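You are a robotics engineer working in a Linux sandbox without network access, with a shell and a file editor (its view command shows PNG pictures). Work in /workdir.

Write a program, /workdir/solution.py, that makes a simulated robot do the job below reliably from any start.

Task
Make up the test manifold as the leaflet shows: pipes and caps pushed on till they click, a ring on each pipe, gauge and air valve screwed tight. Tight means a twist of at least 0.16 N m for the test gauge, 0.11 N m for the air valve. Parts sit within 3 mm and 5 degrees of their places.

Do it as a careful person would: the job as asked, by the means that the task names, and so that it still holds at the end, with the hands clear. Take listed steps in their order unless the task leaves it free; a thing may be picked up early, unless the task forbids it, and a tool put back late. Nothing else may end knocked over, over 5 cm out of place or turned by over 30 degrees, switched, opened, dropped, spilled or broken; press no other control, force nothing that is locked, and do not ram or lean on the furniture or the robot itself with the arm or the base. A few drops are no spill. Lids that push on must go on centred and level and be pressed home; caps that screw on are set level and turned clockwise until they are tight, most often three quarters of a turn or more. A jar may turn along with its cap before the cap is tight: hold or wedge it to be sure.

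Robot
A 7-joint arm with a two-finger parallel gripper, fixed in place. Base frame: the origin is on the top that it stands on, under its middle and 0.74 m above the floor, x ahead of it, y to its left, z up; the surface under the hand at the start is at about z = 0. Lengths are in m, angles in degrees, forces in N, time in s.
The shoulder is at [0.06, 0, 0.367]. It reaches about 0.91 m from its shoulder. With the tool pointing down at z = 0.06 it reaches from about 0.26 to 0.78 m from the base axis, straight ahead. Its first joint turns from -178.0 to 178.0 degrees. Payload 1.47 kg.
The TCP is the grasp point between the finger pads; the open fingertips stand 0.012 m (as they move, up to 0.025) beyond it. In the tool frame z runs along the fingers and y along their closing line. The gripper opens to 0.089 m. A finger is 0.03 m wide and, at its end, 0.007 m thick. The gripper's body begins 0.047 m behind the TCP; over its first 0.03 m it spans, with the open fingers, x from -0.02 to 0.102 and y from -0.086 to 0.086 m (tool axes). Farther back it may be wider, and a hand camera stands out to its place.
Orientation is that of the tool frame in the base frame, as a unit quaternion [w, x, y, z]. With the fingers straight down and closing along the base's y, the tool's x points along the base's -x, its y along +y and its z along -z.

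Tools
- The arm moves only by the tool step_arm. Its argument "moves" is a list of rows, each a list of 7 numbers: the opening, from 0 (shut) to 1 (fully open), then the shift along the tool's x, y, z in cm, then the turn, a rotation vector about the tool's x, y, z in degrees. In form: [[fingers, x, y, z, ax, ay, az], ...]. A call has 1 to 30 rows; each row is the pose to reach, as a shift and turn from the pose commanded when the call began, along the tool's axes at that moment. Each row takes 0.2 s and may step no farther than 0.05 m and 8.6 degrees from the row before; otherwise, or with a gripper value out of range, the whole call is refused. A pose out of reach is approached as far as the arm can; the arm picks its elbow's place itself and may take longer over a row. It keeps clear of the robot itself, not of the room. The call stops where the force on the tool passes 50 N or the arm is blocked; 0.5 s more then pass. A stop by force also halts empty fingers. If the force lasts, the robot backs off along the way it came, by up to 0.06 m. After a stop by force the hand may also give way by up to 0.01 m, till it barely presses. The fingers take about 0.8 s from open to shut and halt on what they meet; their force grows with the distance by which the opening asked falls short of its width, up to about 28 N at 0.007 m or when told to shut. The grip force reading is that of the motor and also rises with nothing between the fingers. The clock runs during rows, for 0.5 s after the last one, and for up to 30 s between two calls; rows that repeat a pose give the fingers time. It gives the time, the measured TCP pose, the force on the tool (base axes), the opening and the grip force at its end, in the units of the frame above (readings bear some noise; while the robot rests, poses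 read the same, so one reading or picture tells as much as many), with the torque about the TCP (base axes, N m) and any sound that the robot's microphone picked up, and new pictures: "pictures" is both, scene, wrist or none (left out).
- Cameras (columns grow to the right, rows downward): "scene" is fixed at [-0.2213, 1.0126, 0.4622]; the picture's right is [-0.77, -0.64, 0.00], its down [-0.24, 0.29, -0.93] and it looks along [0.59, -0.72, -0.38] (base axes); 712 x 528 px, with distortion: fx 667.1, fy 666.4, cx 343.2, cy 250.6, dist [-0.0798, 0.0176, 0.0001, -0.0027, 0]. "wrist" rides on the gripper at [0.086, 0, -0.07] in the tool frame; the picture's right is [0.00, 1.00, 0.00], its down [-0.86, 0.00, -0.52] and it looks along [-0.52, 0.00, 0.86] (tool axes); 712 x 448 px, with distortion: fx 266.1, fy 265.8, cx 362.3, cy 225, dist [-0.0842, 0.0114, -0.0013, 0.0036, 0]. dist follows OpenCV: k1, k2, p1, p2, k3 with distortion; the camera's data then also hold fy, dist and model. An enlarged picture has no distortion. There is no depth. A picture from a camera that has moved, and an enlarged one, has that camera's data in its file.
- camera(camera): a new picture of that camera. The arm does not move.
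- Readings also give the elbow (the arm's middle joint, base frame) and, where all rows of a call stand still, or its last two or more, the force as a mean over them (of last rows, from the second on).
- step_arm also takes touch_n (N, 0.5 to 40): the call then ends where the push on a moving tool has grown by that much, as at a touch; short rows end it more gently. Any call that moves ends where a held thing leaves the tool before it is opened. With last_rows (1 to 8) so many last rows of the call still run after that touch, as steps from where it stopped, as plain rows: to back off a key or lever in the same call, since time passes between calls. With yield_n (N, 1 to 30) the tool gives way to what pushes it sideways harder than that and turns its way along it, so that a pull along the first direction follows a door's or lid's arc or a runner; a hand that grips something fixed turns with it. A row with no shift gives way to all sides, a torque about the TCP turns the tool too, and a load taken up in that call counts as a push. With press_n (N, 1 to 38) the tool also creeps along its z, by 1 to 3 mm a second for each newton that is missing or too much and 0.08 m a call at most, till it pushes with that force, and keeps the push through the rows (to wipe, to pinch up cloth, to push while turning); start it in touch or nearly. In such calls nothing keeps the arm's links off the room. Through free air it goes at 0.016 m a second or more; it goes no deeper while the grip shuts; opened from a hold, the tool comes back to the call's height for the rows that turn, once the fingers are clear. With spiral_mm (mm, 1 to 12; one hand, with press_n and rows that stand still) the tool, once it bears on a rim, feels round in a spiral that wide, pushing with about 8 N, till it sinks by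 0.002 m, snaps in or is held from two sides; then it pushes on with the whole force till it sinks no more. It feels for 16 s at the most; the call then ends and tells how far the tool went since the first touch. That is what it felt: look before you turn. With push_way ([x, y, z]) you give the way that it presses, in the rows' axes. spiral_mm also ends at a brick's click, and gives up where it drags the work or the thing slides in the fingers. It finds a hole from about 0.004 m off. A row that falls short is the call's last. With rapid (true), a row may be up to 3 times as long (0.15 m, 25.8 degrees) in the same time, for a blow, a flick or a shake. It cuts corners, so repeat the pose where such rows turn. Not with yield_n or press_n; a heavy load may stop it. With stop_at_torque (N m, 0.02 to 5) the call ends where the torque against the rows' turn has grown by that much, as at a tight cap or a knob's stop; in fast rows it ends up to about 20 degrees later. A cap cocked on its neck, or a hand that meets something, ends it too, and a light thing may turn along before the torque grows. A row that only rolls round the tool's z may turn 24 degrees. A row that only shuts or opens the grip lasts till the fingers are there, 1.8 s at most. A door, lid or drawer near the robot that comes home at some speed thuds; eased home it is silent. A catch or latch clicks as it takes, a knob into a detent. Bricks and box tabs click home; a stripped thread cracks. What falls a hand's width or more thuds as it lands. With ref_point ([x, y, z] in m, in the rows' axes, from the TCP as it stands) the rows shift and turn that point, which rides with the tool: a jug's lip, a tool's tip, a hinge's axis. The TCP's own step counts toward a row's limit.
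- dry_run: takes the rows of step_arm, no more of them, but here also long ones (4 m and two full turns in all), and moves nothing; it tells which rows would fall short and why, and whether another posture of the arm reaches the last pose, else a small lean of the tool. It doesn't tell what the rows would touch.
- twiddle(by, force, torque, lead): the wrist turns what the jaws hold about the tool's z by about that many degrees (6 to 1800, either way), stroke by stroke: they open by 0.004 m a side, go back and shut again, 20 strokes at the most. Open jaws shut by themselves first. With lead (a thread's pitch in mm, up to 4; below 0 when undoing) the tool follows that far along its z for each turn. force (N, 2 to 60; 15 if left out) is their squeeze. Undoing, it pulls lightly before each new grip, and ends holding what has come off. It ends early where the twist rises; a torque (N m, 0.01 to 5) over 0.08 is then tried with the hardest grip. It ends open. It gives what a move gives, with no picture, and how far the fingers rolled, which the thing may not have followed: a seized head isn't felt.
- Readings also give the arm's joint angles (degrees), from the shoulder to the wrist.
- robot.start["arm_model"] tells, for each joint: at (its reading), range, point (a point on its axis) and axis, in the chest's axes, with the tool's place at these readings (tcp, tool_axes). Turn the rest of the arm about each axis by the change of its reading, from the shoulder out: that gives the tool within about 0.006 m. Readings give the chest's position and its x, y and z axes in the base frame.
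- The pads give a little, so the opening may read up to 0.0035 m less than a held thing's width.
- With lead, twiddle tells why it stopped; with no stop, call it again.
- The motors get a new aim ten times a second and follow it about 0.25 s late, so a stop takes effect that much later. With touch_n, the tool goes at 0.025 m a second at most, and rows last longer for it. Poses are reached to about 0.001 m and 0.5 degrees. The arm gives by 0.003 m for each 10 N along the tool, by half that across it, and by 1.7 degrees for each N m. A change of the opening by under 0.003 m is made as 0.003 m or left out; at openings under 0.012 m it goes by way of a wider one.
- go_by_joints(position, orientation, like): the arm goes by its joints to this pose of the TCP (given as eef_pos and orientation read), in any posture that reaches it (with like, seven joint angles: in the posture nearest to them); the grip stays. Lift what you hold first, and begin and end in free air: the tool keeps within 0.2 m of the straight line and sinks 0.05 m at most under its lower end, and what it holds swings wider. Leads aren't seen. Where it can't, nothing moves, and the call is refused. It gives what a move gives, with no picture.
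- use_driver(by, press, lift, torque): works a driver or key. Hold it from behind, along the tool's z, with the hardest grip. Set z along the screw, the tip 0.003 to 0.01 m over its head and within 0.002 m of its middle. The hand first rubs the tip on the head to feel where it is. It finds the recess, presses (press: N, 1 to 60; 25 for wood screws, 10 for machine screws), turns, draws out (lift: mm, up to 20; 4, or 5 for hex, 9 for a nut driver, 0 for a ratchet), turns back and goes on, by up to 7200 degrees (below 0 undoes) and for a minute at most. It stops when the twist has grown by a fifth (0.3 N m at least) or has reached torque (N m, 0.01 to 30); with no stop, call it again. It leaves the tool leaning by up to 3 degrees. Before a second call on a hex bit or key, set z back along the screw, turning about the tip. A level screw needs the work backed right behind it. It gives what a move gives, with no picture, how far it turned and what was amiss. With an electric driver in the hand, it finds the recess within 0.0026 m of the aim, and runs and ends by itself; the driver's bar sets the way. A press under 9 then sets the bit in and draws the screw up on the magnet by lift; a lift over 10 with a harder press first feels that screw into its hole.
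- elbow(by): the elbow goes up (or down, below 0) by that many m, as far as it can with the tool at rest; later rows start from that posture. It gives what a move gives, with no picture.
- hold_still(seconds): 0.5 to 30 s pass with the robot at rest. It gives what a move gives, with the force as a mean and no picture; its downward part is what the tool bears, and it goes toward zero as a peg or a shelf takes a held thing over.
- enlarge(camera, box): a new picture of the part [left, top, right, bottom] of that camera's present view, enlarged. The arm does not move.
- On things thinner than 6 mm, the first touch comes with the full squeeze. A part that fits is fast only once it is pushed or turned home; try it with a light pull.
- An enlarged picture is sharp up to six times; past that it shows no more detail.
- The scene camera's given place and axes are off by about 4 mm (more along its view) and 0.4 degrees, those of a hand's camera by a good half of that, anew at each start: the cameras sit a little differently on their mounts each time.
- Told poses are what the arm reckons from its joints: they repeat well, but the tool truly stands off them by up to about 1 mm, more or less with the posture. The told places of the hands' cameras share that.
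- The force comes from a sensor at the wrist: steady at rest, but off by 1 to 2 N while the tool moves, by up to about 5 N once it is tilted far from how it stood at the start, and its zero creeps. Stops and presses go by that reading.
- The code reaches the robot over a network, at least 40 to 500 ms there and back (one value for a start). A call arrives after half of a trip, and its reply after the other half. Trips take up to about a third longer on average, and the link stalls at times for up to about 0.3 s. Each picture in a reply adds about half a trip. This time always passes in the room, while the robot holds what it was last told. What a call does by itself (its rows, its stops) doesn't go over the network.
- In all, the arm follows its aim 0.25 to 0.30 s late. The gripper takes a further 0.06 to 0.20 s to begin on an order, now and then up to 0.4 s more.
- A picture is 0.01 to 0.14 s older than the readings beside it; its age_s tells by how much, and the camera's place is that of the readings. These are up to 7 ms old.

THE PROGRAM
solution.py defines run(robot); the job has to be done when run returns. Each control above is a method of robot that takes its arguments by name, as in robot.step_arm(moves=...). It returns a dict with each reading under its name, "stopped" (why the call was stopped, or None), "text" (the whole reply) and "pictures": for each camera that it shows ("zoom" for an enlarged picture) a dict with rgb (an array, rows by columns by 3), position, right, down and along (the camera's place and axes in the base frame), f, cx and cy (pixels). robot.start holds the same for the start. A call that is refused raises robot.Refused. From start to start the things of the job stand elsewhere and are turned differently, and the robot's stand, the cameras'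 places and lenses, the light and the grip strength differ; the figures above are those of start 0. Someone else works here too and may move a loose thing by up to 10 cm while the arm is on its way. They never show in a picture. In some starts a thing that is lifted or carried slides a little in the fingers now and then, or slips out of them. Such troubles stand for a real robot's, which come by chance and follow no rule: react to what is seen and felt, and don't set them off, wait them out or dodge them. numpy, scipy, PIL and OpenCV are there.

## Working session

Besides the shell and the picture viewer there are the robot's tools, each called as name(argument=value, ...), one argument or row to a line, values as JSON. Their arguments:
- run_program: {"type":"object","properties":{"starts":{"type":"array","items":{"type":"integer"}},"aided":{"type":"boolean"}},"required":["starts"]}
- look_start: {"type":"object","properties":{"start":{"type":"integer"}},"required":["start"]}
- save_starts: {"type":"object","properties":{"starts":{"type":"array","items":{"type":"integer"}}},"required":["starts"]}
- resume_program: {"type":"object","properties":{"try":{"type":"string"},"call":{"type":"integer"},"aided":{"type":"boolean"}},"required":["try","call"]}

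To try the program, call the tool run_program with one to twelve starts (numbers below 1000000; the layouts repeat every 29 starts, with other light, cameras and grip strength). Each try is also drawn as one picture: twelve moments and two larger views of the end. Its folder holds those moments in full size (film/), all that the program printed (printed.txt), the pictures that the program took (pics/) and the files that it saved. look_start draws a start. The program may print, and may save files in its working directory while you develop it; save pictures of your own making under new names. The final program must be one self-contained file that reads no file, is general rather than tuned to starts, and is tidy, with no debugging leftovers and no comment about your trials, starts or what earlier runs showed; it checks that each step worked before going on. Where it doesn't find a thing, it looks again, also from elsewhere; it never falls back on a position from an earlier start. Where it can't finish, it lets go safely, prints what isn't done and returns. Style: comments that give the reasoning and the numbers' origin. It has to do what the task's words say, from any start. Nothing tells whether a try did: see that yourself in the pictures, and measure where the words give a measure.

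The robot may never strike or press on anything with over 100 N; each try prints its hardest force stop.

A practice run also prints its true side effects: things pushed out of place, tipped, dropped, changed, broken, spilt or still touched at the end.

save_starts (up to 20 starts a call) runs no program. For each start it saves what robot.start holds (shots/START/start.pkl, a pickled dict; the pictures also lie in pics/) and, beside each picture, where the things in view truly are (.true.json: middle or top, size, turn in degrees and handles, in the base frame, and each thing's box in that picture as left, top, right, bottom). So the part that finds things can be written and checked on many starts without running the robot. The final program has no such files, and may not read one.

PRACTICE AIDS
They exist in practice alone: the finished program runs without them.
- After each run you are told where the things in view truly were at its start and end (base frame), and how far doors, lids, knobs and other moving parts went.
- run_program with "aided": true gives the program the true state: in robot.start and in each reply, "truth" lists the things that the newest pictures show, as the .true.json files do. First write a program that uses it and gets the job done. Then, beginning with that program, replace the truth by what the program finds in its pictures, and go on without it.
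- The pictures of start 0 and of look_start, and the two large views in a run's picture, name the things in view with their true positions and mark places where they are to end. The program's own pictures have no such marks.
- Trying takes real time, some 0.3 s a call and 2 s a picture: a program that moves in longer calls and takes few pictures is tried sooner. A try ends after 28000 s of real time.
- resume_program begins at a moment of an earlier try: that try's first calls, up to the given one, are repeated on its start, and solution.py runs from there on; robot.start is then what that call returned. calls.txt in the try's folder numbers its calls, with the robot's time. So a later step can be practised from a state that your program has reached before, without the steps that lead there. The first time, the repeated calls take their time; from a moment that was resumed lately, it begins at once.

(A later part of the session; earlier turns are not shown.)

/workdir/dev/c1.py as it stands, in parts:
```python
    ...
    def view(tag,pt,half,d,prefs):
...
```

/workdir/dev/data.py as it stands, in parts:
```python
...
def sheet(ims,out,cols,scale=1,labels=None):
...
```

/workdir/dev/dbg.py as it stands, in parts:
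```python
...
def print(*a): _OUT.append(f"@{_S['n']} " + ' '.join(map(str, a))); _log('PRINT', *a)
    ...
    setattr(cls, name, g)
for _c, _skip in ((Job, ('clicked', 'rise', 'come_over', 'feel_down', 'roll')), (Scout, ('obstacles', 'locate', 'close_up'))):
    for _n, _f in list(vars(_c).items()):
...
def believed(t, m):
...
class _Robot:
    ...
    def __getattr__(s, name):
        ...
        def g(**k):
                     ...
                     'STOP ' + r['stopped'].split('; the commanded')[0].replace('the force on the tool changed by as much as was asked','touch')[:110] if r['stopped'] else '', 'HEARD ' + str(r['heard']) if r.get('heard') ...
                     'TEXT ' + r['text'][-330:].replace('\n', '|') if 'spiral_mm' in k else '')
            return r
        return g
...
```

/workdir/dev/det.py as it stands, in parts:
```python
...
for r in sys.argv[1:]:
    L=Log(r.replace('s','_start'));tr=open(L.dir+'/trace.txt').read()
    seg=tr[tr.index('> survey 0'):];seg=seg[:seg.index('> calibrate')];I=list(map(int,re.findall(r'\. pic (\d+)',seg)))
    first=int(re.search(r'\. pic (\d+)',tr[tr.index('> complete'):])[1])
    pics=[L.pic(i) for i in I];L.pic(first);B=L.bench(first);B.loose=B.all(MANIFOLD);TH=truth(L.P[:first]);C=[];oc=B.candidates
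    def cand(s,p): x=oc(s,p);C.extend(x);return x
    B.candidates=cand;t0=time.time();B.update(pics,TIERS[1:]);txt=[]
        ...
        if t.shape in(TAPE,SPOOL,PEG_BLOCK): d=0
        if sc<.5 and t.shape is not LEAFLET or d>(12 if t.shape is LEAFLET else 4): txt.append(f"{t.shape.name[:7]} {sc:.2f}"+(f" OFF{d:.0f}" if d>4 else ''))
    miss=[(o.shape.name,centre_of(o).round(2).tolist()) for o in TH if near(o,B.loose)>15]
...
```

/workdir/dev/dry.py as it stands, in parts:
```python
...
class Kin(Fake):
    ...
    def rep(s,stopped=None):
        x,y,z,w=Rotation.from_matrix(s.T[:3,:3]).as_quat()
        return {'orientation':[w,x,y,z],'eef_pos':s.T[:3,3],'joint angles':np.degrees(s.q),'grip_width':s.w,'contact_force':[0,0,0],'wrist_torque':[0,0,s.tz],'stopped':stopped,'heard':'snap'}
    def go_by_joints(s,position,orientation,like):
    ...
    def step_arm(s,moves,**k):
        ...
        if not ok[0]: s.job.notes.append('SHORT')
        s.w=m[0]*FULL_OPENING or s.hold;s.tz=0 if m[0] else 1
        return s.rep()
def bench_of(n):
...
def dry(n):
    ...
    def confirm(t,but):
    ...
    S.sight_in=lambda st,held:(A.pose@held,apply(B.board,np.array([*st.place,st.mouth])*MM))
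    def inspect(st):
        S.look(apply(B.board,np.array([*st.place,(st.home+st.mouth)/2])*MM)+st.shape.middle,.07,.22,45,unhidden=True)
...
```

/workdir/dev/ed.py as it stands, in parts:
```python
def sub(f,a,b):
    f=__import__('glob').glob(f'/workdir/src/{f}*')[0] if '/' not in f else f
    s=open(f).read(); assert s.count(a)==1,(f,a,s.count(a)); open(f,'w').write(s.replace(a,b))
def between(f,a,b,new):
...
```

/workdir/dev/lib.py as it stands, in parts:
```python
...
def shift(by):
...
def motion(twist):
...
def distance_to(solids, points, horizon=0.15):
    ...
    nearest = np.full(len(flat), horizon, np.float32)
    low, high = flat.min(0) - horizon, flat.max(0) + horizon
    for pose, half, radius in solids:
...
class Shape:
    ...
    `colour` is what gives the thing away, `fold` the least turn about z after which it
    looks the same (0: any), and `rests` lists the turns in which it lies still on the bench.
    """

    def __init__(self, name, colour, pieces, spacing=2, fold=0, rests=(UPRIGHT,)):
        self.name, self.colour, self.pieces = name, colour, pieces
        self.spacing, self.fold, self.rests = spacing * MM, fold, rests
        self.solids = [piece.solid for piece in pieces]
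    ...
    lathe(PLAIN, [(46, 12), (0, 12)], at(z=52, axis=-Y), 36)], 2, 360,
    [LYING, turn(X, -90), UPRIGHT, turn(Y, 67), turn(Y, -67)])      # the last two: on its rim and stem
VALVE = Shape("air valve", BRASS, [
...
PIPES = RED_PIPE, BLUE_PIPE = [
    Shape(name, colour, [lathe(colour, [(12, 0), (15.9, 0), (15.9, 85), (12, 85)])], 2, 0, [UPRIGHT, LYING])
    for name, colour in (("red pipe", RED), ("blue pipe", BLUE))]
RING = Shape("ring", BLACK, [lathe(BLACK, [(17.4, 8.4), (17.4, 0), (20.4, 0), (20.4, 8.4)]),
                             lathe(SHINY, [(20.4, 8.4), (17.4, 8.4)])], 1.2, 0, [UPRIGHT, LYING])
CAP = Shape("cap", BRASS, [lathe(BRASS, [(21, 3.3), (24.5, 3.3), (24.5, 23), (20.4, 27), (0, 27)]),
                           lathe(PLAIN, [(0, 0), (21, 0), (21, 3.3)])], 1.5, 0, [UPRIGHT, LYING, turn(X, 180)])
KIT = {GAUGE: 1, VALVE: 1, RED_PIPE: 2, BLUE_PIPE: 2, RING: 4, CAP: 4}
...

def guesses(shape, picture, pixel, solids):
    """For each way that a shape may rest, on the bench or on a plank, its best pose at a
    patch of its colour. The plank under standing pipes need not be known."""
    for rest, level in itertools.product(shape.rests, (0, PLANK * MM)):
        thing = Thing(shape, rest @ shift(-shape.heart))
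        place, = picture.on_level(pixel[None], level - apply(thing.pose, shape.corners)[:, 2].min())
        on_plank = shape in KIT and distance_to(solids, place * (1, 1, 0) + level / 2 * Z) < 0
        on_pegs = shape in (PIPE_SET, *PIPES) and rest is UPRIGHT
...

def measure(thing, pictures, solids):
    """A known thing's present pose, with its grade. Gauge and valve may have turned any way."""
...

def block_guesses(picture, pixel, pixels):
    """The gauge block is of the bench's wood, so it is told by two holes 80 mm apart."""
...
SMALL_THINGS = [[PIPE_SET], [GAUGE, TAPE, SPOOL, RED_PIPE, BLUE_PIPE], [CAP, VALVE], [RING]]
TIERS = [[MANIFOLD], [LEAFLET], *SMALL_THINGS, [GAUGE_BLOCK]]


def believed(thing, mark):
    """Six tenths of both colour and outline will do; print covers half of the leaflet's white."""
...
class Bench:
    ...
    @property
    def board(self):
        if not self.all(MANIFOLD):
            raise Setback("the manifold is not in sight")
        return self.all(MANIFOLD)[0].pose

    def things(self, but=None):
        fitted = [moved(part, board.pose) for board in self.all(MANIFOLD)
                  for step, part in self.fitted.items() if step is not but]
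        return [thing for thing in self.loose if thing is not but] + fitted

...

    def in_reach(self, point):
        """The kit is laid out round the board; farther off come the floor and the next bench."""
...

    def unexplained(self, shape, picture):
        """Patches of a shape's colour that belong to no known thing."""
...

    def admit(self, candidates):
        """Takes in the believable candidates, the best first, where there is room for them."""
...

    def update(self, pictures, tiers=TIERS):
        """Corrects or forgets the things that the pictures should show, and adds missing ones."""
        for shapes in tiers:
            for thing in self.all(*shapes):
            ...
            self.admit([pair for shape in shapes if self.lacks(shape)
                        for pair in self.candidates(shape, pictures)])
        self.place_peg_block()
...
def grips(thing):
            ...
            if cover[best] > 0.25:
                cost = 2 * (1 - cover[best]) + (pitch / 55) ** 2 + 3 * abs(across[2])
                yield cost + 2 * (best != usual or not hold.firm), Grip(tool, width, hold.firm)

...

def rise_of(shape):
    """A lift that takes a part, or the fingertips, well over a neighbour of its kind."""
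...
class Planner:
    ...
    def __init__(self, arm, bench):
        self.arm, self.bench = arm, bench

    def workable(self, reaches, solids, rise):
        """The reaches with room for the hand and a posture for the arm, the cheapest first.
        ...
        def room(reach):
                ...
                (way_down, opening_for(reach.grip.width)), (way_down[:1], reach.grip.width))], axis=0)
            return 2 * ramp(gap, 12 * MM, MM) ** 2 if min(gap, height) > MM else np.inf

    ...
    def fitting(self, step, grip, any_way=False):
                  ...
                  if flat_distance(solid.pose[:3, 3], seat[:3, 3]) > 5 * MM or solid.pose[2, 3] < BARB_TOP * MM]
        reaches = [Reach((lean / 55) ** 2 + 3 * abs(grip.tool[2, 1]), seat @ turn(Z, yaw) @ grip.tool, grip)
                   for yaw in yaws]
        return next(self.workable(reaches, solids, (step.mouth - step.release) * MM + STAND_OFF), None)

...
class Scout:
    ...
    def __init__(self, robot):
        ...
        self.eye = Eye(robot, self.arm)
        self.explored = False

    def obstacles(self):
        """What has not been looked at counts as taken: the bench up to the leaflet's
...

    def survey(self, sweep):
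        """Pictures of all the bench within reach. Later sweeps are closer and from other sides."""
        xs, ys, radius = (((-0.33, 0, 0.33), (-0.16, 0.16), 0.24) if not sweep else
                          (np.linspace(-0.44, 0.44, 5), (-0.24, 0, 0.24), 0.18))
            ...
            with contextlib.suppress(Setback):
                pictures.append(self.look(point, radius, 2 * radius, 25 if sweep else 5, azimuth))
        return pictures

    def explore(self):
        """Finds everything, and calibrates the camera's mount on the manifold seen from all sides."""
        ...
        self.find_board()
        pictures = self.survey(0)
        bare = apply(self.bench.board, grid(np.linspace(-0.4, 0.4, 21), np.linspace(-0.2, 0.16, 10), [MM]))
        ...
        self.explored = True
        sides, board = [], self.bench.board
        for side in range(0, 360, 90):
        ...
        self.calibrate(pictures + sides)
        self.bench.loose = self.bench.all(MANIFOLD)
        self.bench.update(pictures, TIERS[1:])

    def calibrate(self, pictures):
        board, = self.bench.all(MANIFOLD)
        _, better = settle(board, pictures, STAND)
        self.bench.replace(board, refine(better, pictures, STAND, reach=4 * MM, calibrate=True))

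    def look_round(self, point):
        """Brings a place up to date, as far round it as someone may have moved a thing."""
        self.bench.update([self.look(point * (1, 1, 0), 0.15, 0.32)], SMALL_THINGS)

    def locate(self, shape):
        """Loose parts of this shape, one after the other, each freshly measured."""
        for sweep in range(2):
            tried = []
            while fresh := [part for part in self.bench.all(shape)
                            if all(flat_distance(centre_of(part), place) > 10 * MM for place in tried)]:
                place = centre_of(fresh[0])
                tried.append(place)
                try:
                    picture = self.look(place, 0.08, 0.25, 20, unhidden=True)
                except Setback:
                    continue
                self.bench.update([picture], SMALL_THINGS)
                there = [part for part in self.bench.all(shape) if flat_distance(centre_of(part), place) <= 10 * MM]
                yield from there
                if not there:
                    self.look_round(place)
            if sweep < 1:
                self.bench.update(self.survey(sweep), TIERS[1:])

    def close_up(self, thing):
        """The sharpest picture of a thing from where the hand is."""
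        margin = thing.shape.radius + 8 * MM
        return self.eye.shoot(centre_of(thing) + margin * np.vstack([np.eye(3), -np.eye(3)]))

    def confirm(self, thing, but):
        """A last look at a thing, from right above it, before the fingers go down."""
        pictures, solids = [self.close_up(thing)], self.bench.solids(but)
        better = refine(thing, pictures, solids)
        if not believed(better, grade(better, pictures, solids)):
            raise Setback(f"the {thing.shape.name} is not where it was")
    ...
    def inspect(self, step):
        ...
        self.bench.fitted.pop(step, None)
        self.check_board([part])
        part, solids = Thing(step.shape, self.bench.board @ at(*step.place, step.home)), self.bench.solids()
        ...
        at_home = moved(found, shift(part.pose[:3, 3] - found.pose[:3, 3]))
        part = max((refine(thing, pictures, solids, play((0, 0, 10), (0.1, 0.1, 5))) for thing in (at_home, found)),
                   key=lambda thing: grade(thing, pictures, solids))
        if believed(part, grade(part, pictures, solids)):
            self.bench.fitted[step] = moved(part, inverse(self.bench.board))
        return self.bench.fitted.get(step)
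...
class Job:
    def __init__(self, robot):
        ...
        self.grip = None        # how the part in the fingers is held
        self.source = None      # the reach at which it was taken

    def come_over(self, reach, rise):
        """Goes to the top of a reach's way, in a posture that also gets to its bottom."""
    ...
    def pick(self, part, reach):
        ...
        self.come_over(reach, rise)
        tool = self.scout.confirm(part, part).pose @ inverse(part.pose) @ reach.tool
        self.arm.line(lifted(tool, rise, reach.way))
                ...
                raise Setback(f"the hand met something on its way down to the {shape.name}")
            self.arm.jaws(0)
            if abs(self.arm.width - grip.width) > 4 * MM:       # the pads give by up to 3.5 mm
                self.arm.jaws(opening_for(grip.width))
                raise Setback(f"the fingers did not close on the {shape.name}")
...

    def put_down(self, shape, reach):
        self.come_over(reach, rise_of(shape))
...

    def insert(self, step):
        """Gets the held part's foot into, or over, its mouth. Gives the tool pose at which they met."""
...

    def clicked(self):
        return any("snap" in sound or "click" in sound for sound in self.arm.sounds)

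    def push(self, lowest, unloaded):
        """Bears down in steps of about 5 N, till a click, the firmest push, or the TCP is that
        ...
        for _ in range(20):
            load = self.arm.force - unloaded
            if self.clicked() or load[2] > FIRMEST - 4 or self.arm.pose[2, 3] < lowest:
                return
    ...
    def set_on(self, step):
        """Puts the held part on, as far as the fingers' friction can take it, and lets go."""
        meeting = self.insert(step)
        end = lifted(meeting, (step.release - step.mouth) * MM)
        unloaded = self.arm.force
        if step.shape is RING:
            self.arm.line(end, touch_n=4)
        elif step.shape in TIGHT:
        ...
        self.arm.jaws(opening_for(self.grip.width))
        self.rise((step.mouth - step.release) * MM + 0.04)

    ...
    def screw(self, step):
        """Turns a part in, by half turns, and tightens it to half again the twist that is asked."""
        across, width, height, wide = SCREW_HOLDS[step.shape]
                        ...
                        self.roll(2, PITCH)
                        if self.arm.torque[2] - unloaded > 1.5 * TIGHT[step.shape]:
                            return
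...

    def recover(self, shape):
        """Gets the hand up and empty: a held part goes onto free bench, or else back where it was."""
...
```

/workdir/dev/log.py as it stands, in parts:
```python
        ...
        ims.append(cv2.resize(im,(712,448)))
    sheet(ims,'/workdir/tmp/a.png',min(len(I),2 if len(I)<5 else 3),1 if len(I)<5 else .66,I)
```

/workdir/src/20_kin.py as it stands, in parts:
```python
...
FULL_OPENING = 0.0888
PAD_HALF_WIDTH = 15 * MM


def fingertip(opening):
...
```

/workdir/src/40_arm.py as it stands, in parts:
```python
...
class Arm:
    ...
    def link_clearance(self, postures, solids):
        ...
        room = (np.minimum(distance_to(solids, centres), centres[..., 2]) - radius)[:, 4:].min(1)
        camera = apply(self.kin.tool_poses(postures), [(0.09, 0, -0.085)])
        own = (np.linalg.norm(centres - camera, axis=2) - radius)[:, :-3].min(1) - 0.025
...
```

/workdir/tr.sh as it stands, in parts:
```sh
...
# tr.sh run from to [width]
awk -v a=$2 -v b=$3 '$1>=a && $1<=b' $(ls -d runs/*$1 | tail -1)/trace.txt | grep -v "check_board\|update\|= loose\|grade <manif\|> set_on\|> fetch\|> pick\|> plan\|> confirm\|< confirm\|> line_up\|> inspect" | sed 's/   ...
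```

```bash
cd /workdir && export OMP_NUM_THREADS=1 OPENBLAS_NUM_THREADS=1; cat > dev/close.py <<'E'
"""close.py run...: regrade locate looks, confirms and in-hand views"""
from log import *
import time,re,collections
R=collections.defaultdict(list)
for r in sys.argv[1:]:
    L=Log(r.replace('s','_start'));mode=None
    for l in open(L.dir+'/trace.txt'):
        m=re.search(r'> complete \[([a-z ]+) \((-?\d+), (-?\d+)',l)
        if m: sh=SH[m[1]];step=[s for s in STEPS if s.shape is sh and s.place==(int(m[2]),int(m[3]))][0]
        if '0.080 0.250 20' in l: mode='look'
        if '> confirm' in l and '] [' not in l and '> [' not in l[30:]: mode='confirm'
        if '> sight_in' in l: mode='hand'
        m=re.search(r'\. pic (\d+)',l)
        if m and mode:
            i=int(m[1]);p=L.pic(i);B=L.bench(i);TH=[t for t in true_things([t for t in L.P[i]['truth'] or [] if 'centre' in t]) if t.shape is sh]
            if mode=='hand':
                if i+1<len(L.P):
                    t=Thing(sh,L.P[i]['tool']@inverse(L.P[i+1]['grip'][0]))
                    R['hand',sh.name[-5:]].append((round(float(grade(t,[p],[])),2),f'{r}:{i}'))
                    seat=B.board@at(*step.place);host=(Thing(PORT, seat) if step.mouth == PORT_TOP else Thing(BARB, seat) if step.mouth == BARB_TOP else Thing(RED_PIPE if step.place[1]>0 else BLUE_PIPE, seat @ at(z=SHOULDER)))
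                    h=refine(host,[p],solids_of([t]),play(0,3));R['host',sh.name[-5:]].append((round(float(grade(h,[p],solids_of([t]))),2),f'{r}:{i}'))
            elif B.all(sh):
                t=min(B.all(sh),key=lambda t:np.linalg.norm(p.project(centre_of(t))-p.size/2));mark,b=measure(t,[p],B.solids(t))
                d=min([np.linalg.norm(b.pose[:3,3]-o.pose[:3,3]) for o in TH]+[1])*1000
                R[mode,sh.name[-5:]].append((round(float(mark),2),f'{r}:{i}'+(f' OFF{d:.0f}' if d>3 else '')))
                if d>3 and mark>.3: print('off',mode,sh.name,r,i,round(d),round(mark,2))
            mode=None
for k,v in sorted(R.items()): v=sorted(v);print(*k,len(v),*[f'{a} {b[3:]};' for a,b in v[:4]],'med',np.median([a for a,b in v]).round(2))
E
T=570 ./two.sh dev/close.py 016s0 016s1 016s2 016s3 016s4 016s6 016s5 016s7 016s8 016s9 016s16 016s18
```

```text
confirm  pipe 16 0.65 s0:45; 0.66 s4:38; 0.68 s4:28; 0.7 s4:43; med 0.78
confirm cap 17 0.0 s6:75 OFF49; 0.82 s2:75; 0.82 s6:70; 0.83 s0:85; med 0.89
confirm gauge 8 0.69 s0:12; 0.72 s2:12; 0.74 s4:12; 0.75 s6:12; med 0.76
confirm ring 16 0.46 s2:60; 0.46 s6:55; 0.47 s0:50; 0.47 s6:60; med 0.52
confirm valve 7 0.66 s4:20; 0.69 s3:23; 0.78 s0:20; 0.79 s0:22; med 0.79
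hand  pipe 16 0.87 s0:31; 0.89 s0:41; 0.91 s2:29; 0.91 s4:29; med 0.97
hand cap 16 0.45 s6:78; 0.48 s4:69; 0.52 s2:88; 0.55 s4:86; med 0.6
hand gauge 7 0.24 s3:16; 0.26 s0:13; 0.26 s6:13; 0.27 s3:15; med 0.27
hand ring 18 0.17 s4:59; 0.24 s2:49; 0.26 s6:51; 0.29 s6:61; med 0.32
hand valve 4 0.29 s4:21; 0.35 s6:23; 0.42 s2:21; 0.52 s0:23; med 0.38
host  pipe 16 0.5 s0:36; 0.55 s2:44; 0.56 s4:29; 0.6 s6:46; med 0.69
host cap 16 0.67 s6:78; 0.74 s4:69; 0.76 s0:71; 0.77 s2:71; med 0.83
host gauge 7 0.0 s1:15; 0.0 s4:13; 0.47 s0:13; 0.49 s3:16; med 0.49
host ring 18 0.06 s2:55; 0.15 s2:56; 0.51 s0:56; 0.66 s6:56; med 0.84
host valve 4 0.04 s0:23; 0.37 s4:21; 0.54 s2:21; 0.56 s6:23; med 0.46
look  pipe 16 0.71 s0:34; 0.82 s0:29; 0.82 s0:39; 0.84 s0:44; med 0.88
look cap 18 0.0 s6:81 OFF49; 0.75 s4:84; 0.75 s6:69; 0.79 s4:67; med 0.84
look gauge 8 0.75 s1:11; 0.78 s3:11; 0.84 s1:13; 0.86 s0:11; med 0.86
look ring 16 0.43 s6:49; 0.44 s6:54; 0.46 s6:59; 0.47 s0:49; med 0.53
look valve 7 0.64 s0:19; 0.73 s6:21; 0.74 s4:19; 0.74 s6:19; med 0.74
confirm  pipe 17 0.57 s18:35; 0.6 s16:38; 0.67 s16:43; 0.71 s7:38; med 0.81
confirm cap 13 0.49 s7:83; 0.85 s8:71; 0.85 s8:76; 0.89 s7:93; med 0.92
confirm gauge 8 0.73 s5:12; 0.74 s7:12; 0.74 s9:12; 0.78 s16:12; med 0.78
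confirm ring 23 0.4 s7:55; 0.41 s16:63; 0.41 s16:71; 0.42 s16:69; med 0.5
confirm valve 7 0.59 s18:22; 0.61 s7:20; 0.66 s16:20; 0.68 s8:20; med 0.68
hand  pipe 17 0.88 s7:47; 0.89 s18:41; 0.9 s16:34; 0.9 s18:31; med 0.96
hand cap 12 0.4 s8:89; 0.44 s8:84; 0.58 s18:71; 0.62 s7:79; med 0.74
hand gauge 9 0.06 s5:17; 0.1 s5:15; 0.1 s5:16; 0.11 s5:18; med 0.23
hand ring 16 0.26 s18:51; 0.3 s16:49; 0.3 s7:67; 0.32 s18:56; med 0.34
hand valve 6 0.14 s16:21; 0.22 s8:21; 0.28 s18:23; 0.31 s9:26; med 0.3
host  pipe 17 0.58 s18:46; 0.65 s8:44; 0.66 s8:34; 0.66 s8:45; med 0.72
host cap 12 0.68 s18:71; 0.7 s18:76; 0.71 s8:89; 0.73 s8:72; med 0.83
host gauge 9 0.0 s8:13; 0.0 s9:15; 0.13 s16:13; 0.25 s7:13; med 0.49
host ring 16 0.65 s8:55; 0.65 s8:60; 0.69 s7:74; 0.72 s18:51; med 0.82
host valve 6 0.39 s7:21; 0.46 s9:25; 0.5 s9:26; 0.51 s8:21; med 0.5
look  pipe 17 0.83 s18:29; 0.83 s8:32; 0.84 s8:27; 0.85 s18:34; med 0.89
look cap 14 0.0 s8:80 OFF79; 0.75 s7:77; 0.76 s8:75; 0.78 s8:68; med 0.88
look gauge 8 0.7 s16:11; 0.76 s5:11; 0.76 s7:11; 0.79 s9:13; med 0.81
look ring 24 0.0 s7:70 OFF78; 0.42 s7:54; 0.49 s16:52; 0.49 s7:52; med 0.57
look valve 7 0.74 s9:23; 0.76 s18:19; 0.78 s8:19; 0.81 s9:21; med 0.81
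```

```bash
cd /workdir && export OMP_NUM_THREADS=1 OPENBLAS_NUM_THREADS=1; cat > dev/hv.py <<'E'
"""hv.py run:i:shape ... in-hand views with fitted part (and colour map with -c)"""
from log import *
ims=[];lab=[]
for a in sys.argv[1:]:
    if a[0]=='-': continue
    r,i,s=a.split(':');i=int(i);L=Log(r.replace('s','_start'));p=L.pic(i);sh=getattr(lib,s)
    t=Thing(sh,L.P[i]['tool']@inverse(L.P[i+1]['grip'][0]));B=L.bench(i)
    im=draw(p,[t],[],scale=1.01);draw(p,B.things(),solids_of([t]),scale=1.01,im=im,col=(255,0,255));ims.append(im);lab.append(a)
    if '-c' in sys.argv: ims.append(cmap(p));lab.append(f'{colour_match(t,[p],[])[0]:.2f} {outline_match(t,[p],[]):.2f}')
n=len(ims);sheet(ims,'/workdir/tmp/a.png',2 if n<5 else 4 if '-c' in sys.argv or n>9 else 3,.75 if n<5 else .5,lab)
E
python dev/hv.py 016s0:13:GAUGE 016s16:21:VALVE 016s0:23:VALVE 016s2:55:RING 016s16:13:GAUGE 016s4:59:RING -c
```

```text
(no output)
```

View /workdir/tmp/a.png

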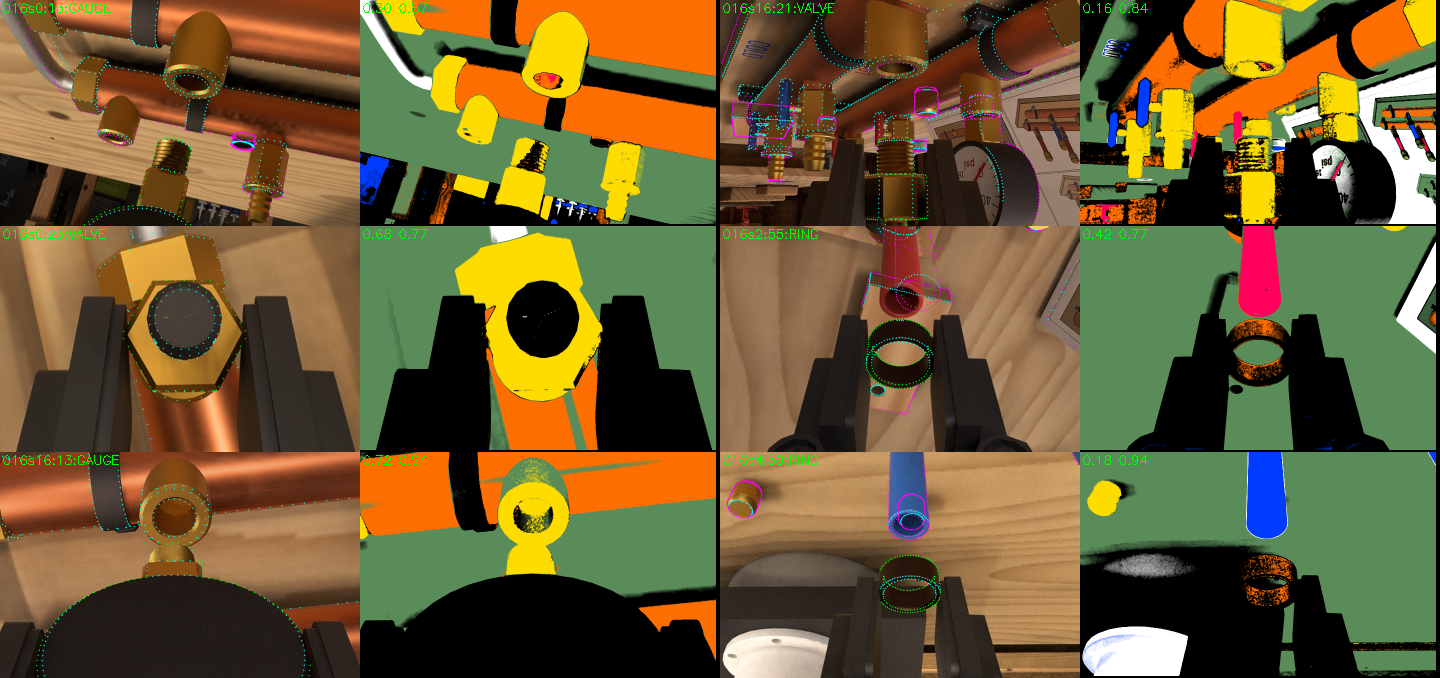

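```bash
cd /workdir && export OMP_NUM_THREADS=1 OPENBLAS_NUM_THREADS=1; PYTHONPATH=dev python - <<'E'
from ed import *
# rests: only the usual ones unless a part has gone missing
sub('35','''    looks the same (0: any), and `rests` lists the turns in which it lies still on the bench.''',
'''    looks the same (0: any), `rests` lists how it may be laid out, and `falls` how else it may land.''')
sub('35','''rests=(UPRIGHT,)):''','''rests=(UPRIGHT,), falls=()):''')
sub('35','''        self.spacing, self.fold, self.rests = spacing * MM, fold, rests''','''        self.spacing, self.fold, self.rests, self.falls = spacing * MM, fold, rests, falls''')
sub('35','''    [LYING, turn(X, -90), UPRIGHT, turn(Y, 67), turn(Y, -67)])      # the last two: on its rim and stem''',
'''    [LYING, turn(X, -90), UPRIGHT], [turn(Y, 67), turn(Y, -67)])      # the last two: on its rim and stem''')
sub('35','''2, 0, [UPRIGHT, LYING])
    for''','''2, 0, falls=[LYING])
    for''')
sub('35','''1.2, 0, [UPRIGHT, LYING])''','''1.2, 0, falls=[LYING])''')
sub('35','''1.5, 0, [UPRIGHT, LYING, turn(X, 180)])''','''1.5, 0, [UPRIGHT, LYING], [turn(X, 180)])''')
sub('55','''def guesses(shape, picture, pixel, solids):''','''def guesses(shape, picture, pixel, solids, fallen=False):''')
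sub('55','''itertools.product(shape.rests, (0, PLANK * MM))''','''itertools.product([*shape.rests, *shape.falls * fallen], (0, PLANK * MM))''')
sub('55','''on_plank = shape in KIT and distance_to''','''on_plank = fallen and distance_to''')
sub('55','''def measure(thing''','''def tumble(shape, place, pictures, solids):
    """The best pose near a place for a part that may lie any way, from ever finer trials."""
    thing = Thing(shape, shift(place - shape.heart))
    twists = Rotation.random(600 if shape is GAUGE else 150, random_state=0).as_rotvec()
    for scale, count in ((1, len(twists)), (0.3, 80), (0.12, 50), (0.05, 30)):
        heart = shift(apply(thing.pose, shape.heart))
        ticks = np.linspace(-0.6, 0.6, 7) * shape.radius * scale ** 0.7
        trials = [moved(thing, heart @ motion(np.r_[twist * scale, 0, 0, 0]) @ inverse(heart))
                  for twist in twists[:count]]
        thing, _ = search([thing, *trials], pictures, solids, grid(ticks, ticks, ticks))
    return refine(thing, pictures, solids, ANY_WAY)


def measure(thing''')
between('60','''    def unexplained''','''    def admit''','''    def coloured(self, *colours):
        """The solids of all known pieces in these colours, and the robot's stand."""
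        return STAND + [solid for shape, pose in self.things() for piece in shape.pieces
                        if piece.colour in colours for solid in placed(pose, [piece.solid])]

    def candidates(self, shape, pictures, fallen):
        """Resting things that would account for patches of the shape's colour, with their grades."""
        solids, found, sure = self.solids(), [], []
        for picture in pictures:
            pixels = picture.patches(shape, self.coloured(*range(PLAIN)))
            pixels = pixels[self.in_reach(picture.on_level(pixels, 0))]
            for pixel, below in zip(pixels, picture.on_level(pixels, 0)):
                if crossings(solids_of(sure), below[None], picture.pose[:3, 3], 2 * MM).any():
                    continue
                for thing in (block_guesses(picture, pixel, pixels) if shape is GAUGE_BLOCK
                              else guesses(shape, picture, pixel, solids, fallen)):
                    if views := views_of(thing, pictures, solids):
                        found.append(settle(thing, views, solids))
                sure = [thing for mark, thing in found if mark > SURE]
                if sure and shape not in KIT:
                    return found
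        if fallen and not sure:
            found += self.propped(shape, pictures)
        return found

    def propped(self, shape, pictures):
        """The like for a part that leans on something or lies on top of it. It is tried
        wherever along a patch's ray most pictures show its colour."""
        solids, alike = self.solids(), self.coloured(shape.colour)
        patches = [(picture, picture.patches(shape, alike)) for picture in pictures]
        places = np.vstack([picture.on_level(pixels, z * MM) for picture, pixels in patches for z in range(4, 130, 4)])
        places = places[self.in_reach(places) & (distance_to(solids, places) > MM)]
        star = 0.35 * shape.width * np.vstack([np.eye(3), -np.eye(3)])
        votes = sum(picture.colour_at(places[:, None] + star, shape.colour).mean(1) * picture.shows(places, solids)
                    * picture.shows(picture.on_level(picture.project(places), 0), alike) for picture in pictures)
        for _ in range(4):
            if votes.max(initial=0) < 1.1:
                return
            place = places[votes.argmax()]
            votes[np.linalg.norm(places - place, axis=1) < shape.radius] = 0
            views = [picture for picture in pictures if picture.shows(place[None], solids)[0]][:4]
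            thing = tumble(shape, place, views, solids)
            # So free a pose always fits a little better than a resting one.
            mark = 0.9 * grade(thing, views, solids)
            yield mark, thing
            if mark > SURE:
                return

''')
between('60','''    def in_reach''','''    def coloured''','''    def in_reach(self, points):
        """The kit is laid out round the board; farther off come the floor and the next bench."""
        if not self.all(MANIFOLD):
            return np.ones(len(points), bool)
        return (np.abs(apply(inverse(self.board), points)[:, :2]) < (0.6, 0.42)).all(1)

''')
sub('60','''[GAUGE_BLOCK]]

''','''[GAUGE_BLOCK]]
SURE = 0.55         # a grade that knots and shadows do not get

''')
sub('60','''    def update(self, pictures, tiers=TIERS):
        """Corrects or forgets the things that the pictures should show, and adds missing ones."""
        for shapes in tiers:''','''    def update(self, pictures, tiers=TIERS, fallen=None):
        """Corrects or forgets the things that the pictures should show, and adds missing ones.
        Parts of the `fallen` shape may lie any way."""
        for shapes in tiers if pictures else []:''')
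sub('60','''self.candidates(shape, pictures)])''','''self.candidates(shape, pictures, shape is fallen)])''')
sub('60','''        return self.all(MANIFOLD)[0].pose
''','''        return self.all(MANIFOLD)[0]

    @property
    def board(self):
        return self.manifold.pose
''')
sub('60','''    def board(self):
        if not''','''    def manifold(self):
        if not''')
sub('30','''flat.min(0) - horizon, flat.max(0) + horizon''','''flat.min(0, initial=np.inf) - horizon, flat.max(0, initial=-np.inf) + horizon''')

# planner
sub('70','''                cost = 2 * (1 - cover[best]) + (pitch / 55) ** 2 + 3 * abs(across[2])
                yield cost + 2 * (best != usual or not hold.firm), Grip(tool, width, hold.firm)''',
'''                cost = 2 * (1 - cover[best]) + (pitch / 55) ** 2 + 3 * abs(across[2])
                yield cost + (2 * (best != usual) if hold.firm else 4), Grip(tool, width, hold.firm)''')
sub('70','''        self.arm, self.bench = arm, bench
''','''        self.arm, self.bench = arm, bench
        self.failed = []        # tool poses at which a pickup or a fitting did not work
''')
sub('70','''            return 2 * ramp(gap, 12 * MM, MM) ** 2 if min(gap, height) > MM else np.inf''',
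'''            failures = sum(np.abs((reach.tool - tool) * (1, 1, 1, 40)).max() < 0.4 for tool in self.failed)
            return 2 * ramp(gap, 12 * MM, MM) ** 2 + failures if min(gap, height) > MM else np.inf''')
sub('70','''        reaches = [Reach((lean / 55) ** 2 + 3 * abs(grip.tool[2, 1]), seat @ turn(Z, yaw) @ grip.tool, grip)
                   for yaw in yaws]''','''        # From straight above the camera sees neither the part's foot nor the mouth.
        blind = angle_between(apply(grip.tool, CAMERA), Z) < 15
        cost = (lean / 55) ** 2 + 3 * abs(grip.tool[2, 1]) + blind * (3 if step.shape is GAUGE else 1)
        reaches = [Reach(cost, seat @ turn(Z, yaw) @ grip.tool, grip) for yaw in yaws]''')
sub('20','''PAD_HALF_WIDTH = 15 * MM
''','''PAD_HALF_WIDTH = 15 * MM
CAMERA = (0.09, 0, -0.085)      # the middle of its housing, in the tool frame
''')
sub('40','''[(0.09, 0, -0.085)]''','''[CAMERA]''')

# scout
sub('80','''        self.explored = False
''','''        self.explored = False
        self.sweeps = itertools.count()
''')
sub('80','''    def survey(self, sweep):
        """Pictures of all the bench within reach. Later sweeps are closer and from other sides."""
''','''    def circle_round(self, point, radius, distance, slant):
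        """Pictures of a place from the board's four sides, as far as the arm gets there."""
        pictures, along = [], heading(self.bench.board[:3, 0])
        for side in range(0, 360, 90):
            with contextlib.suppress(Setback):
                pictures.append(self.look(point, radius, distance, slant, along + side))
        return pictures

    def survey(self):
        """Pictures of all the bench within reach. Later sweeps are closer and from other sides."""
        sweep = next(self.sweeps)
''')
sub('80','''25 if sweep else 5, azimuth))
''','''25 if sweep else 5, azimuth))
        if not pictures:
            raise Setback("the bench cannot be looked at")
''')
sub('80','self.survey(0)','self.survey()')
between('80','''        sides, board = [], self.bench.board''','''        self.bench.loose = self.bench.all''','''        self.calibrate(pictures + self.circle_round(apply(self.bench.board, 0.08 * Z), 0.12, 0.27, 35))
''')
between('80','''    def calibrate''','''    def close_up''','''    def calibrate(self, pictures):
        _, better = settle(self.bench.manifold, pictures, STAND)
        self.bench.replace(self.bench.manifold, refine(better, pictures, STAND, reach=4 * MM, calibrate=True))

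    def look_round(self, point, shape):
        """Looks for a part round a place, as far as someone may have moved it or it may have rolled."""
        self.bench.update(self.circle_round(point * (1, 1, 0), 0.13, 0.31, 22), TIERS[2:], shape)

    def refind_board(self):
        if self.bench.all(MANIFOLD):
            self.bench.update([self.look(self.bench.board[:3, 3], 0.25, 0.45)], [[MANIFOLD]])
        if not self.bench.all(MANIFOLD):
            self.find_board()

    def revisit(self, shape):
        """The known loose parts of this shape, one after the other, each freshly measured."""
        tried = []
        while fresh := [part for part in self.bench.all(shape)
                        if all(flat_distance(centre_of(part), place) > 25 * MM for place in tried)]:
            place = centre_of(fresh[0])
            tried.append(place)
            try:
                picture = self.look(place, 0.08, 0.25, 20, unhidden=True)
            except Setback:
                continue
            self.bench.update([picture], SMALL_THINGS)
            there = [part for part in self.bench.all(shape) if flat_distance(centre_of(part), place) <= 25 * MM]
            yield from there
            if not there and self.bench.lacks(shape):
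                self.look_round(place, shape)

    def locate(self, shape):
        """Loose parts of this shape. When the known ones are used up, the whole bench is searched."""
        yield from self.revisit(shape)
        self.bench.update(self.survey(), TIERS[1:], shape)
        yield from self.revisit(shape)

''')
between('80','''        better = refine(thing, pictures, solids)
        if not believed''','''    def inspect''','''        mark, better = settle(thing, pictures, solids)
        # The hand's shadow spoils the colours, and there is only bare bench to tell it from.
        if not believed(better, 1.4 * mark):
            raise Setback(f"the {thing.shape.name} is not where it was")
        return better

    def check_board(self, in_front):
        """The board lies loose, so it is measured again after each push on it."""
        board = self.bench.manifold
        pictures = [self.eye.shoot(apply(board.pose, MANIFOLD.spots[:100]))]
        mark, better = settle(board, pictures, self.bench.solids(board) + solids_of([in_front]))
        if believed(better, mark):
            self.bench.replace(board, better)

    def sight_in(self, step, held):
        """Measures a held part and the mouth under it in one picture, so that the camera's
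        errors cancel. Gives the part's pose and the mouth's middle."""
        part = Thing(step.shape, self.arm.pose @ held)
        seat = self.bench.board @ at(*step.place)
        host = (Thing(PORT, seat) if step.mouth == PORT_TOP else Thing(BARB, seat) if step.mouth == BARB_TOP
                else Thing(RED_PIPE, seat @ at(z=SHOULDER)))
        mouth, rim = apply(seat, step.mouth * MM * Z), circle(10 * MM, 0, 12)
        picture = self.eye.shoot(np.vstack([mouth + 2 * rim - 20 * MM * Z, apply(part.pose, 2 * rim + 25 * MM * Z)]))
        # A picture tells nothing along its view. Heights are twice as sure as places
        # (four times in variance), so a shift across the view is shared out like that.
        axes = axes_from(self.arm.pose[:3, 1], (mouth - picture.pose[:3, 3]) * (1, 1, 4))
        part = in_fingers(part, picture, axes)
        if outline_match(part, [picture], []) < 0.5:
            raise Setback(f"the {step.shape.name} has shifted in the fingers")
        solids = solids_of([part])
        if picture.shows(mouth + rim, solids).mean() < 0.7:
            return part.pose, mouth
        seen = refine(host, [picture], solids, play(0, (3, 3, 0)), axes=axes)
        if outline_match(seen, [picture], solids) < 0.4:
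            raise Setback("the manifold is not where it was")
        return part.pose, apply(seen.pose @ inverse(host.pose), mouth)

''')
sub('80','self.check_board([part])','self.check_board(part)')
sub('80','''        part = max((refine(thing, pictures, solids, play((0, 0, 10), (0.1, 0.1, 5))) for thing in (at_home, found)),
                   key=lambda thing: grade(thing, pictures, solids))
        if believed(part, grade(part, pictures, solids)):''','''        mark, part = best_graded([refine(thing, pictures, solids, play((0, 0, 10), (0.1, 0.1, 5)))
                                  for thing in (at_home, found)], pictures, solids)
        if believed(part, mark):''')
sub('55','''def block_guesses''','''def in_fingers(part, picture, axes):
    """A held part as the picture shows it; `axes` have y across the pads and z along the view.
    Only its outline counts, since brass and black things are behind it."""

    def match(thing):
        return outline_match(thing, [picture], [])

    kept = refine(part, [picture], [], play(0, (3, 3, 0)), axes=axes)
    if part.shape is GAUGE and abs(part.pose[:3, 1] @ axes[:, 1]) < 0.5:
        # A dial that is held by its rim may roll.
        starts = [moved(part, turn(part.pose[:3, 1], angle, apply(part.pose, GAUGE.heart)))
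                  for angle in range(-12, 13, 4)]
        rolled = [refine(start, [picture], [], play((0, 3, 0), (1, 0, 1)), axes=part.pose[:3, :3]) for start in starts]
        return max(kept, *rolled, key=lambda thing: match(thing) + 0.08 * (thing is kept))
    if np.abs((kept.pose - part.pose)[:3, 3] @ axes[:, 0]) < 2 * MM and match(kept) > 0.7:
        return kept
    # It looks off by more than a pickup errs, so it may have slid down between the pads.
    slid = [refine(moved(part, shift(-drop * MM * Z)), [picture], [], play(0, (0, 3, 3)), axes=axes_from(axes[:, 1], Z))
            for drop in (3, 6, 9, 12)]
    return max(kept, *slid, key=lambda thing: match(thing) - 0.03 * (thing is kept))


def block_guesses''')

# job
between('90','''        tool = self.scout.confirm(part, part)''','''    def put_down''','''        self.planner.failed.append(reach.tool)
        tool = self.scout.confirm(part, part).pose @ inverse(part.pose) @ reach.tool
        self.arm.line(lifted(tool, rise, reach.way))
        self.bench.replace(part)
        try:
            if not self.arm.line(tool, touch_n=5):
                raise Setback(f"the hand was stopped on its way down to the {shape.name}")
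            if not self.arm.squeeze(grip.width):
                self.arm.jaws(opening_for(grip.width))
                raise Setback(f"the fingers did not close on the {shape.name}")
            self.planner.failed.pop()
            self.grip = grip._replace(tool=grip.tool @ inverse(tool) @ self.arm.pose)
            self.source = reach._replace(tool=tool)
            self.arm.load = np.c_[apply(inverse(grip.tool), shape.spots[:40]), np.full(40, 5 * MM)]
        finally:
            self.rise(rise, reach.way)

''')
between('90','''    def insert(self''','''    def clicked''','''    def is_on(self, step, meeting):
        """A thread that has caught resists a light pull. Another part must have sunk farther
        than it may have slid in the fingers, and not far enough aside to have left the rim."""
        if step.shape in TIGHT:
            return not self.arm.nudge(5 * MM * Z, speed=0.005, touch_n=4)
        return meeting[2, 3] - self.arm.pose[2, 3] > 9 * MM > flat_distance(meeting[:3, 3], self.arm.pose[:3, 3])

    def insert(self, step):
        """Gets the held part's foot into, or over, its mouth. Gives the tool pose at which they met."""
        fitting = self.planner.fitting(step, self.grip) or self.planner.fitting(step, self.grip, any_way=True)
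        if not fitting:
            raise Setback(f"there is no room to fit the {step.shape.name} as it is held")
        self.come_over(fitting, travel_of(step) + STAND_OFF)
        for spiral in (4, 6, 8):
            meeting = self.line_up(step)
            self.unloaded = self.arm.force
            self.feel_down(lifted(meeting, -travel_of(step) - 2 * MM))
            if not self.is_on(step, meeting):
                self.arm.follow([self.arm.aim] * 2, press_n=8, spiral_mm=spiral,
                                push_way=(-self.arm.aim[2, :3]).tolist())
                if not self.is_on(step, meeting):
                    self.rise(meeting[2, 3] + STAND_OFF - self.arm.pose[2, 3])
                    self.scout.check_board(Thing(step.shape, self.arm.pose @ inverse(self.grip.tool)))
                    continue
            return lifted(self.arm.pose, meeting[2, 3] - self.arm.pose[2, 3])
        self.planner.failed.append(fitting.tool)
        raise Setback(f"the {step.shape.name} does not go on")

''')
sub('90','''    def push(self, lowest, unloaded):''','''    def push(self, lowest):''')
sub('90','''self.arm.force - unloaded
''','''self.arm.force - self.unloaded
''')
between('90','''        meeting = self.insert(step)
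''','''        self.bench.fitted[step] =''','''        end = lifted(self.insert(step), -travel_of(step))
        if step.shape in (*PIPES, CAP):
            self.push(end[2, 3] - 3 * MM)
''')
sub('90','''self.rise((step.mouth - step.release) * MM + 0.04)''','''self.rise(travel_of(step) + 0.04)''')
sub('90','''        unloaded = self.arm.force
        self.feel_down(lifted(reach.tool, -3 * MM))
        self.push(reach.tool[2, 3] - 20 * MM, unloaded)''','''        self.unloaded = self.arm.force
        self.feel_down(lifted(reach.tool, -3 * MM))
        self.push(reach.tool[2, 3] - 20 * MM)''')
sub('90','''which it was taken
''','''which it was taken
        self.unloaded = None    # the force reading just before a push, since its zero creeps
''')
sub('70','''(step.mouth - step.release) * MM + STAND_OFF''','''travel_of(step) + STAND_OFF''')
sub('70','''def rise_of''','''def travel_of(step):
    return (step.mouth - step.release) * MM


def rise_of''')
sub('90','''                self.arm.jaws(0)
                if abs(self.arm.width - grip.width) > 4 * MM:
''','''                if not self.arm.squeeze(grip.width):
''')
sub('90','1.5 * TIGHT','1.6 * TIGHT')
sub('90','to half again the twist that is asked','to 1.6 times the twist that is asked')
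between('90','''    def recover(self''',None,'''    def clear_hand(self, shape):
        """Gets the hand up and empty: a held part goes onto free bench, or else back where it was."""
        self.rise(np.clip(0.22 - self.arm.pose[2, 3], 0.01, 0.1))
        if self.arm.load is not None:
            self.put_down(shape, next(self.planner.lay_downs(shape, self.grip), self.source))

    def regroup(self, step):
        """After a setback: frees the hand, and looks afresh at the board and at where it happened."""
        below = self.arm.pose[:3, 3]
        try:
            self.clear_hand(step.shape)
        except Setback:
            below = self.arm.pose[:3, 3]
        if self.arm.load is None:
            self.scout.refind_board()
            self.scout.look_round(below, step.shape)

    def complete(self, step):
        self.arm.sounds.clear()
        for _ in range(8):
            try:
                if step not in self.bench.fitted:
                    if self.arm.load is None:
                        self.fetch(step)
                    self.set_on(step)
                if self.secure(step):
                    return
                raise Setback(f"the {step.shape.name} does not sit right")
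            except Setback as trouble:
                print(f"{step.shape.name}: {trouble}")
                with contextlib.suppress(Setback):
                    self.regroup(step)
        raise Setback(f"the {step.shape.name} could not be fitted")

    def let_go(self):
        """The last resort for a part that is still held: straight down till it touches, and open."""
        if self.arm.load is not None:
            self.feel_down(lifted(self.arm.pose, -self.arm.pose[2, 3]))
            self.arm.jaws(opening_for(self.grip.width))
            self.rise(0.1)


def run(robot):
    job, left = Job(robot), list(STEPS)
    try:
        job.scout.explore()
        while left:
            job.complete(left[0])
            left.pop(0)
        print("The manifold is made up.")
    except Setback as trouble:
        with contextlib.suppress(Setback):
            job.let_go()
        print(f"Stopped: {trouble}. Not done: {', '.join(step.shape.name for step in left)}.")
''')
sub('80','''        yield from self.revisit(shape)
        self.bench.update(self.survey(), TIERS[1:], shape)
        yield from self.revisit(shape)''','''        yield from self.revisit(shape)
        if self.sweeps < 5:
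            self.bench.update(self.survey(), TIERS[1:], shape)
            yield from self.revisit(shape)''')
sub('80','self.sweeps = itertools.count()','self.sweeps = 0')
sub('80','        sweep = next(self.sweeps)\n','        sweep, self.sweeps = self.sweeps, self.sweeps + 1\n')
sub('dev/dry.py',"'stopped':stopped,","'stopped':stopped,'text':'',")
sub('dev/dry.py',"s.w=m[0]*FULL_OPENING or s.hold;s.tz=0 if m[0] else 1\n        return s.rep()","s.w=max(m[0]*FULL_OPENING,s.hold);s.tz=int(s.w==s.hold)\n        return s.rep('touch' if k.get('touch_n')==4 and s.T[2,3]>T0[2,3] else None)")
sub('dev/det.py',"def cand(s,p): x=oc(s,p)","def cand(s,p,f): x=oc(s,p,f)")
sub('dev/dbg.py',"'clicked', 'rise'","'clicked', 'let_go', 'rise'")
sub('dev/dbg.py',"'locate', 'close_up'","'locate', 'revisit', 'close_up'")
sub('dev/dbg.py',"'TEXT ' + r['text'][-330:].replace('\\n', '|') if 'spiral_mm' in k else '')","'SHORT' if 'out of reach' in r['text'] else '')")
E
./build.sh dev/dbg.py; cat > dev/inh.py <<'E'
"""inh.py run...: redo sight_in on logged pictures"""
from log import *
import re,collections
R=collections.defaultdict(list);om=lib.outline_match
for r in sys.argv[1:]:
    L=Log(r.replace('s','_start'));mode=None
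    for l in open(L.dir+'/trace.txt'):
        m=re.search(r'> sight_in \[([a-z ]+) \((-?\d+), (-?\d+)',l)
        if m: sh=SH[m[1]];step=[s for s in STEPS if s.shape is sh and s.place==(int(m[2]),int(m[3]))][0];mode=1
        m=re.search(r'\. pic (\d+)',l)
        if m and mode:
            mode=None;i=int(m[1]);p=L.pic(i);S=Scout.__new__(Scout);S.bench=L.bench(i);S.arm=L.arm;L.arm.pose=L.P[i]['tool'];S.eye=L.eye;L.eye.shoot=lambda x:p
            held=inverse(L.P[i]['grip'][0]);O=[]
            def o(t,*a): v=om(t,*a);O.append((t,v));return v
            lib.outline_match=o
            try: P,mouth=S.sight_in(step,held)
            except Setback as e: print(r,i,e,round(O[-1][1],2));continue
            T=[t for t in L.P[i]['truth'] or [] if NAMES.get(t['name']) is sh and np.linalg.norm(apply(P,sh.middle)-t['centre'])<.03]
            for t,v in O[-2:]:
                if t.pose is P: R['part',sh.name[-5:]].append((round(float(v),2),f'{r}:{i}'))
            if O[-1][0].pose is not P: R['host',sh.name[-5:]].append((round(float(O[-1][1]),2),f'{r}:{i}'))
            if T:
                e=(T[0]['centre']-apply(P,sh.middle))*1000;tl=angle_between(P[:3,2],Z)
                if np.abs(e).max()>2 or abs(tl-T[0]['tilt'])>1.5 or tl>1.5: print(r,i,sh.name,e.round(1),'tilt',T[0]['tilt'],round(tl,1))
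for k,v in sorted(R.items()): v=sorted(set(v));print(*k,len(v),*[f'{a} {b[3:]};' for a,b in v[:3]],'med',np.median([a for a,b in v]).round(2))
E
./two.sh dev/inh.py 016s0 016s1 016s2 016s3 016s4 016s6 015s7 016s5 016s7 016s8 016s9 016s16 016s18
```

```text
016s1 15 test gauge [-6.7  0.7 23.2] tilt 148 0.3
016s2 55 the manifold is not where it was 0.27
016s2 56 the manifold is not where it was 0.31
016s3 15 test gauge [-0.5 -1.   0.5] tilt 4 5.3
016s3 16 test gauge [-0.5  0.5  0.6] tilt 4 4.1
015s7 84 cap [ 2.7 -1.4 -2.8] tilt 0 0.1
015s7 85 cap [ 1.6 -1.5 -2.6] tilt 0 0.1
host  pipe 20 0.69 s6:31; 0.69 s6:46; 0.7 s2:34; med 0.78
host cap 20 0.89 s6:71; 0.92 s0:71; 0.93 s6:78; med 0.98
host gauge 6 0.66 s0:13; 0.67 s7:13; 0.67 s2:13; med 0.7
host ring 19 0.78 s0:66; 0.8 s4:64; 0.8 s6:51; med 0.98
host valve 4 0.66 s2:21; 0.71 s7:21; 0.8 s4:21; med 0.76
part  pipe 20 0.97 s0:41; 0.97 s2:34; 0.97 s4:29; med 0.99
part cap 20 0.76 s7:74; 0.82 s0:76; 0.83 s4:69; med 0.88
part gauge 8 0.86 s2:13; 0.87 s0:13; 0.87 s3:16; med 0.92
part ring 20 0.77 s0:51; 0.77 s2:54; 0.8 s0:66; med 0.84
part valve 5 0.77 s0:23; 0.84 s7:21; 0.86 s4:21; med 0.86
016s5 15 test gauge [-1.2 -1.4  0.6] tilt 8 9.1
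016s5 16 test gauge [-0.5  0.   0.2] tilt 8 5.9
016s5 17 test gauge [ 0.1  0.8 -0.4] tilt 15 12.1
016s5 18 test gauge [ 3.8 -0.1  0.1] tilt 13 0.2
016s9 26 air valve [-0.3  0.3  5.9] tilt 0 0.1
host  pipe 17 0.71 s18:31; 0.71 s8:34; 0.71 s8:44; med 0.86
host cap 12 0.85 s8:72; 0.9 s18:76; 0.91 s18:71; med 0.97
host gauge 7 0.68 s5:16; 0.68 s7:13; 0.69 s5:15; med 0.7
host ring 16 0.75 s8:60; 0.79 s7:74; 0.79 s8:55; med 0.98
host valve 4 0.67 s7:21; 0.74 s8:21; 0.8 s16:21; med 0.77
part  pipe 17 0.94 s16:34; 0.96 s7:47; 0.97 s8:29; med 0.99
part cap 12 0.71 s8:89; 0.73 s8:84; 0.79 s18:71; med 0.93
part gauge 9 0.68 s5:17; 0.7 s5:18; 0.78 s5:16; med 0.92
part ring 16 0.78 s18:66; 0.79 s18:56; 0.81 s7:61; med 0.84
part valve 6 0.82 s8:21; 0.84 s16:21; 0.88 s9:26; med 0.9
```

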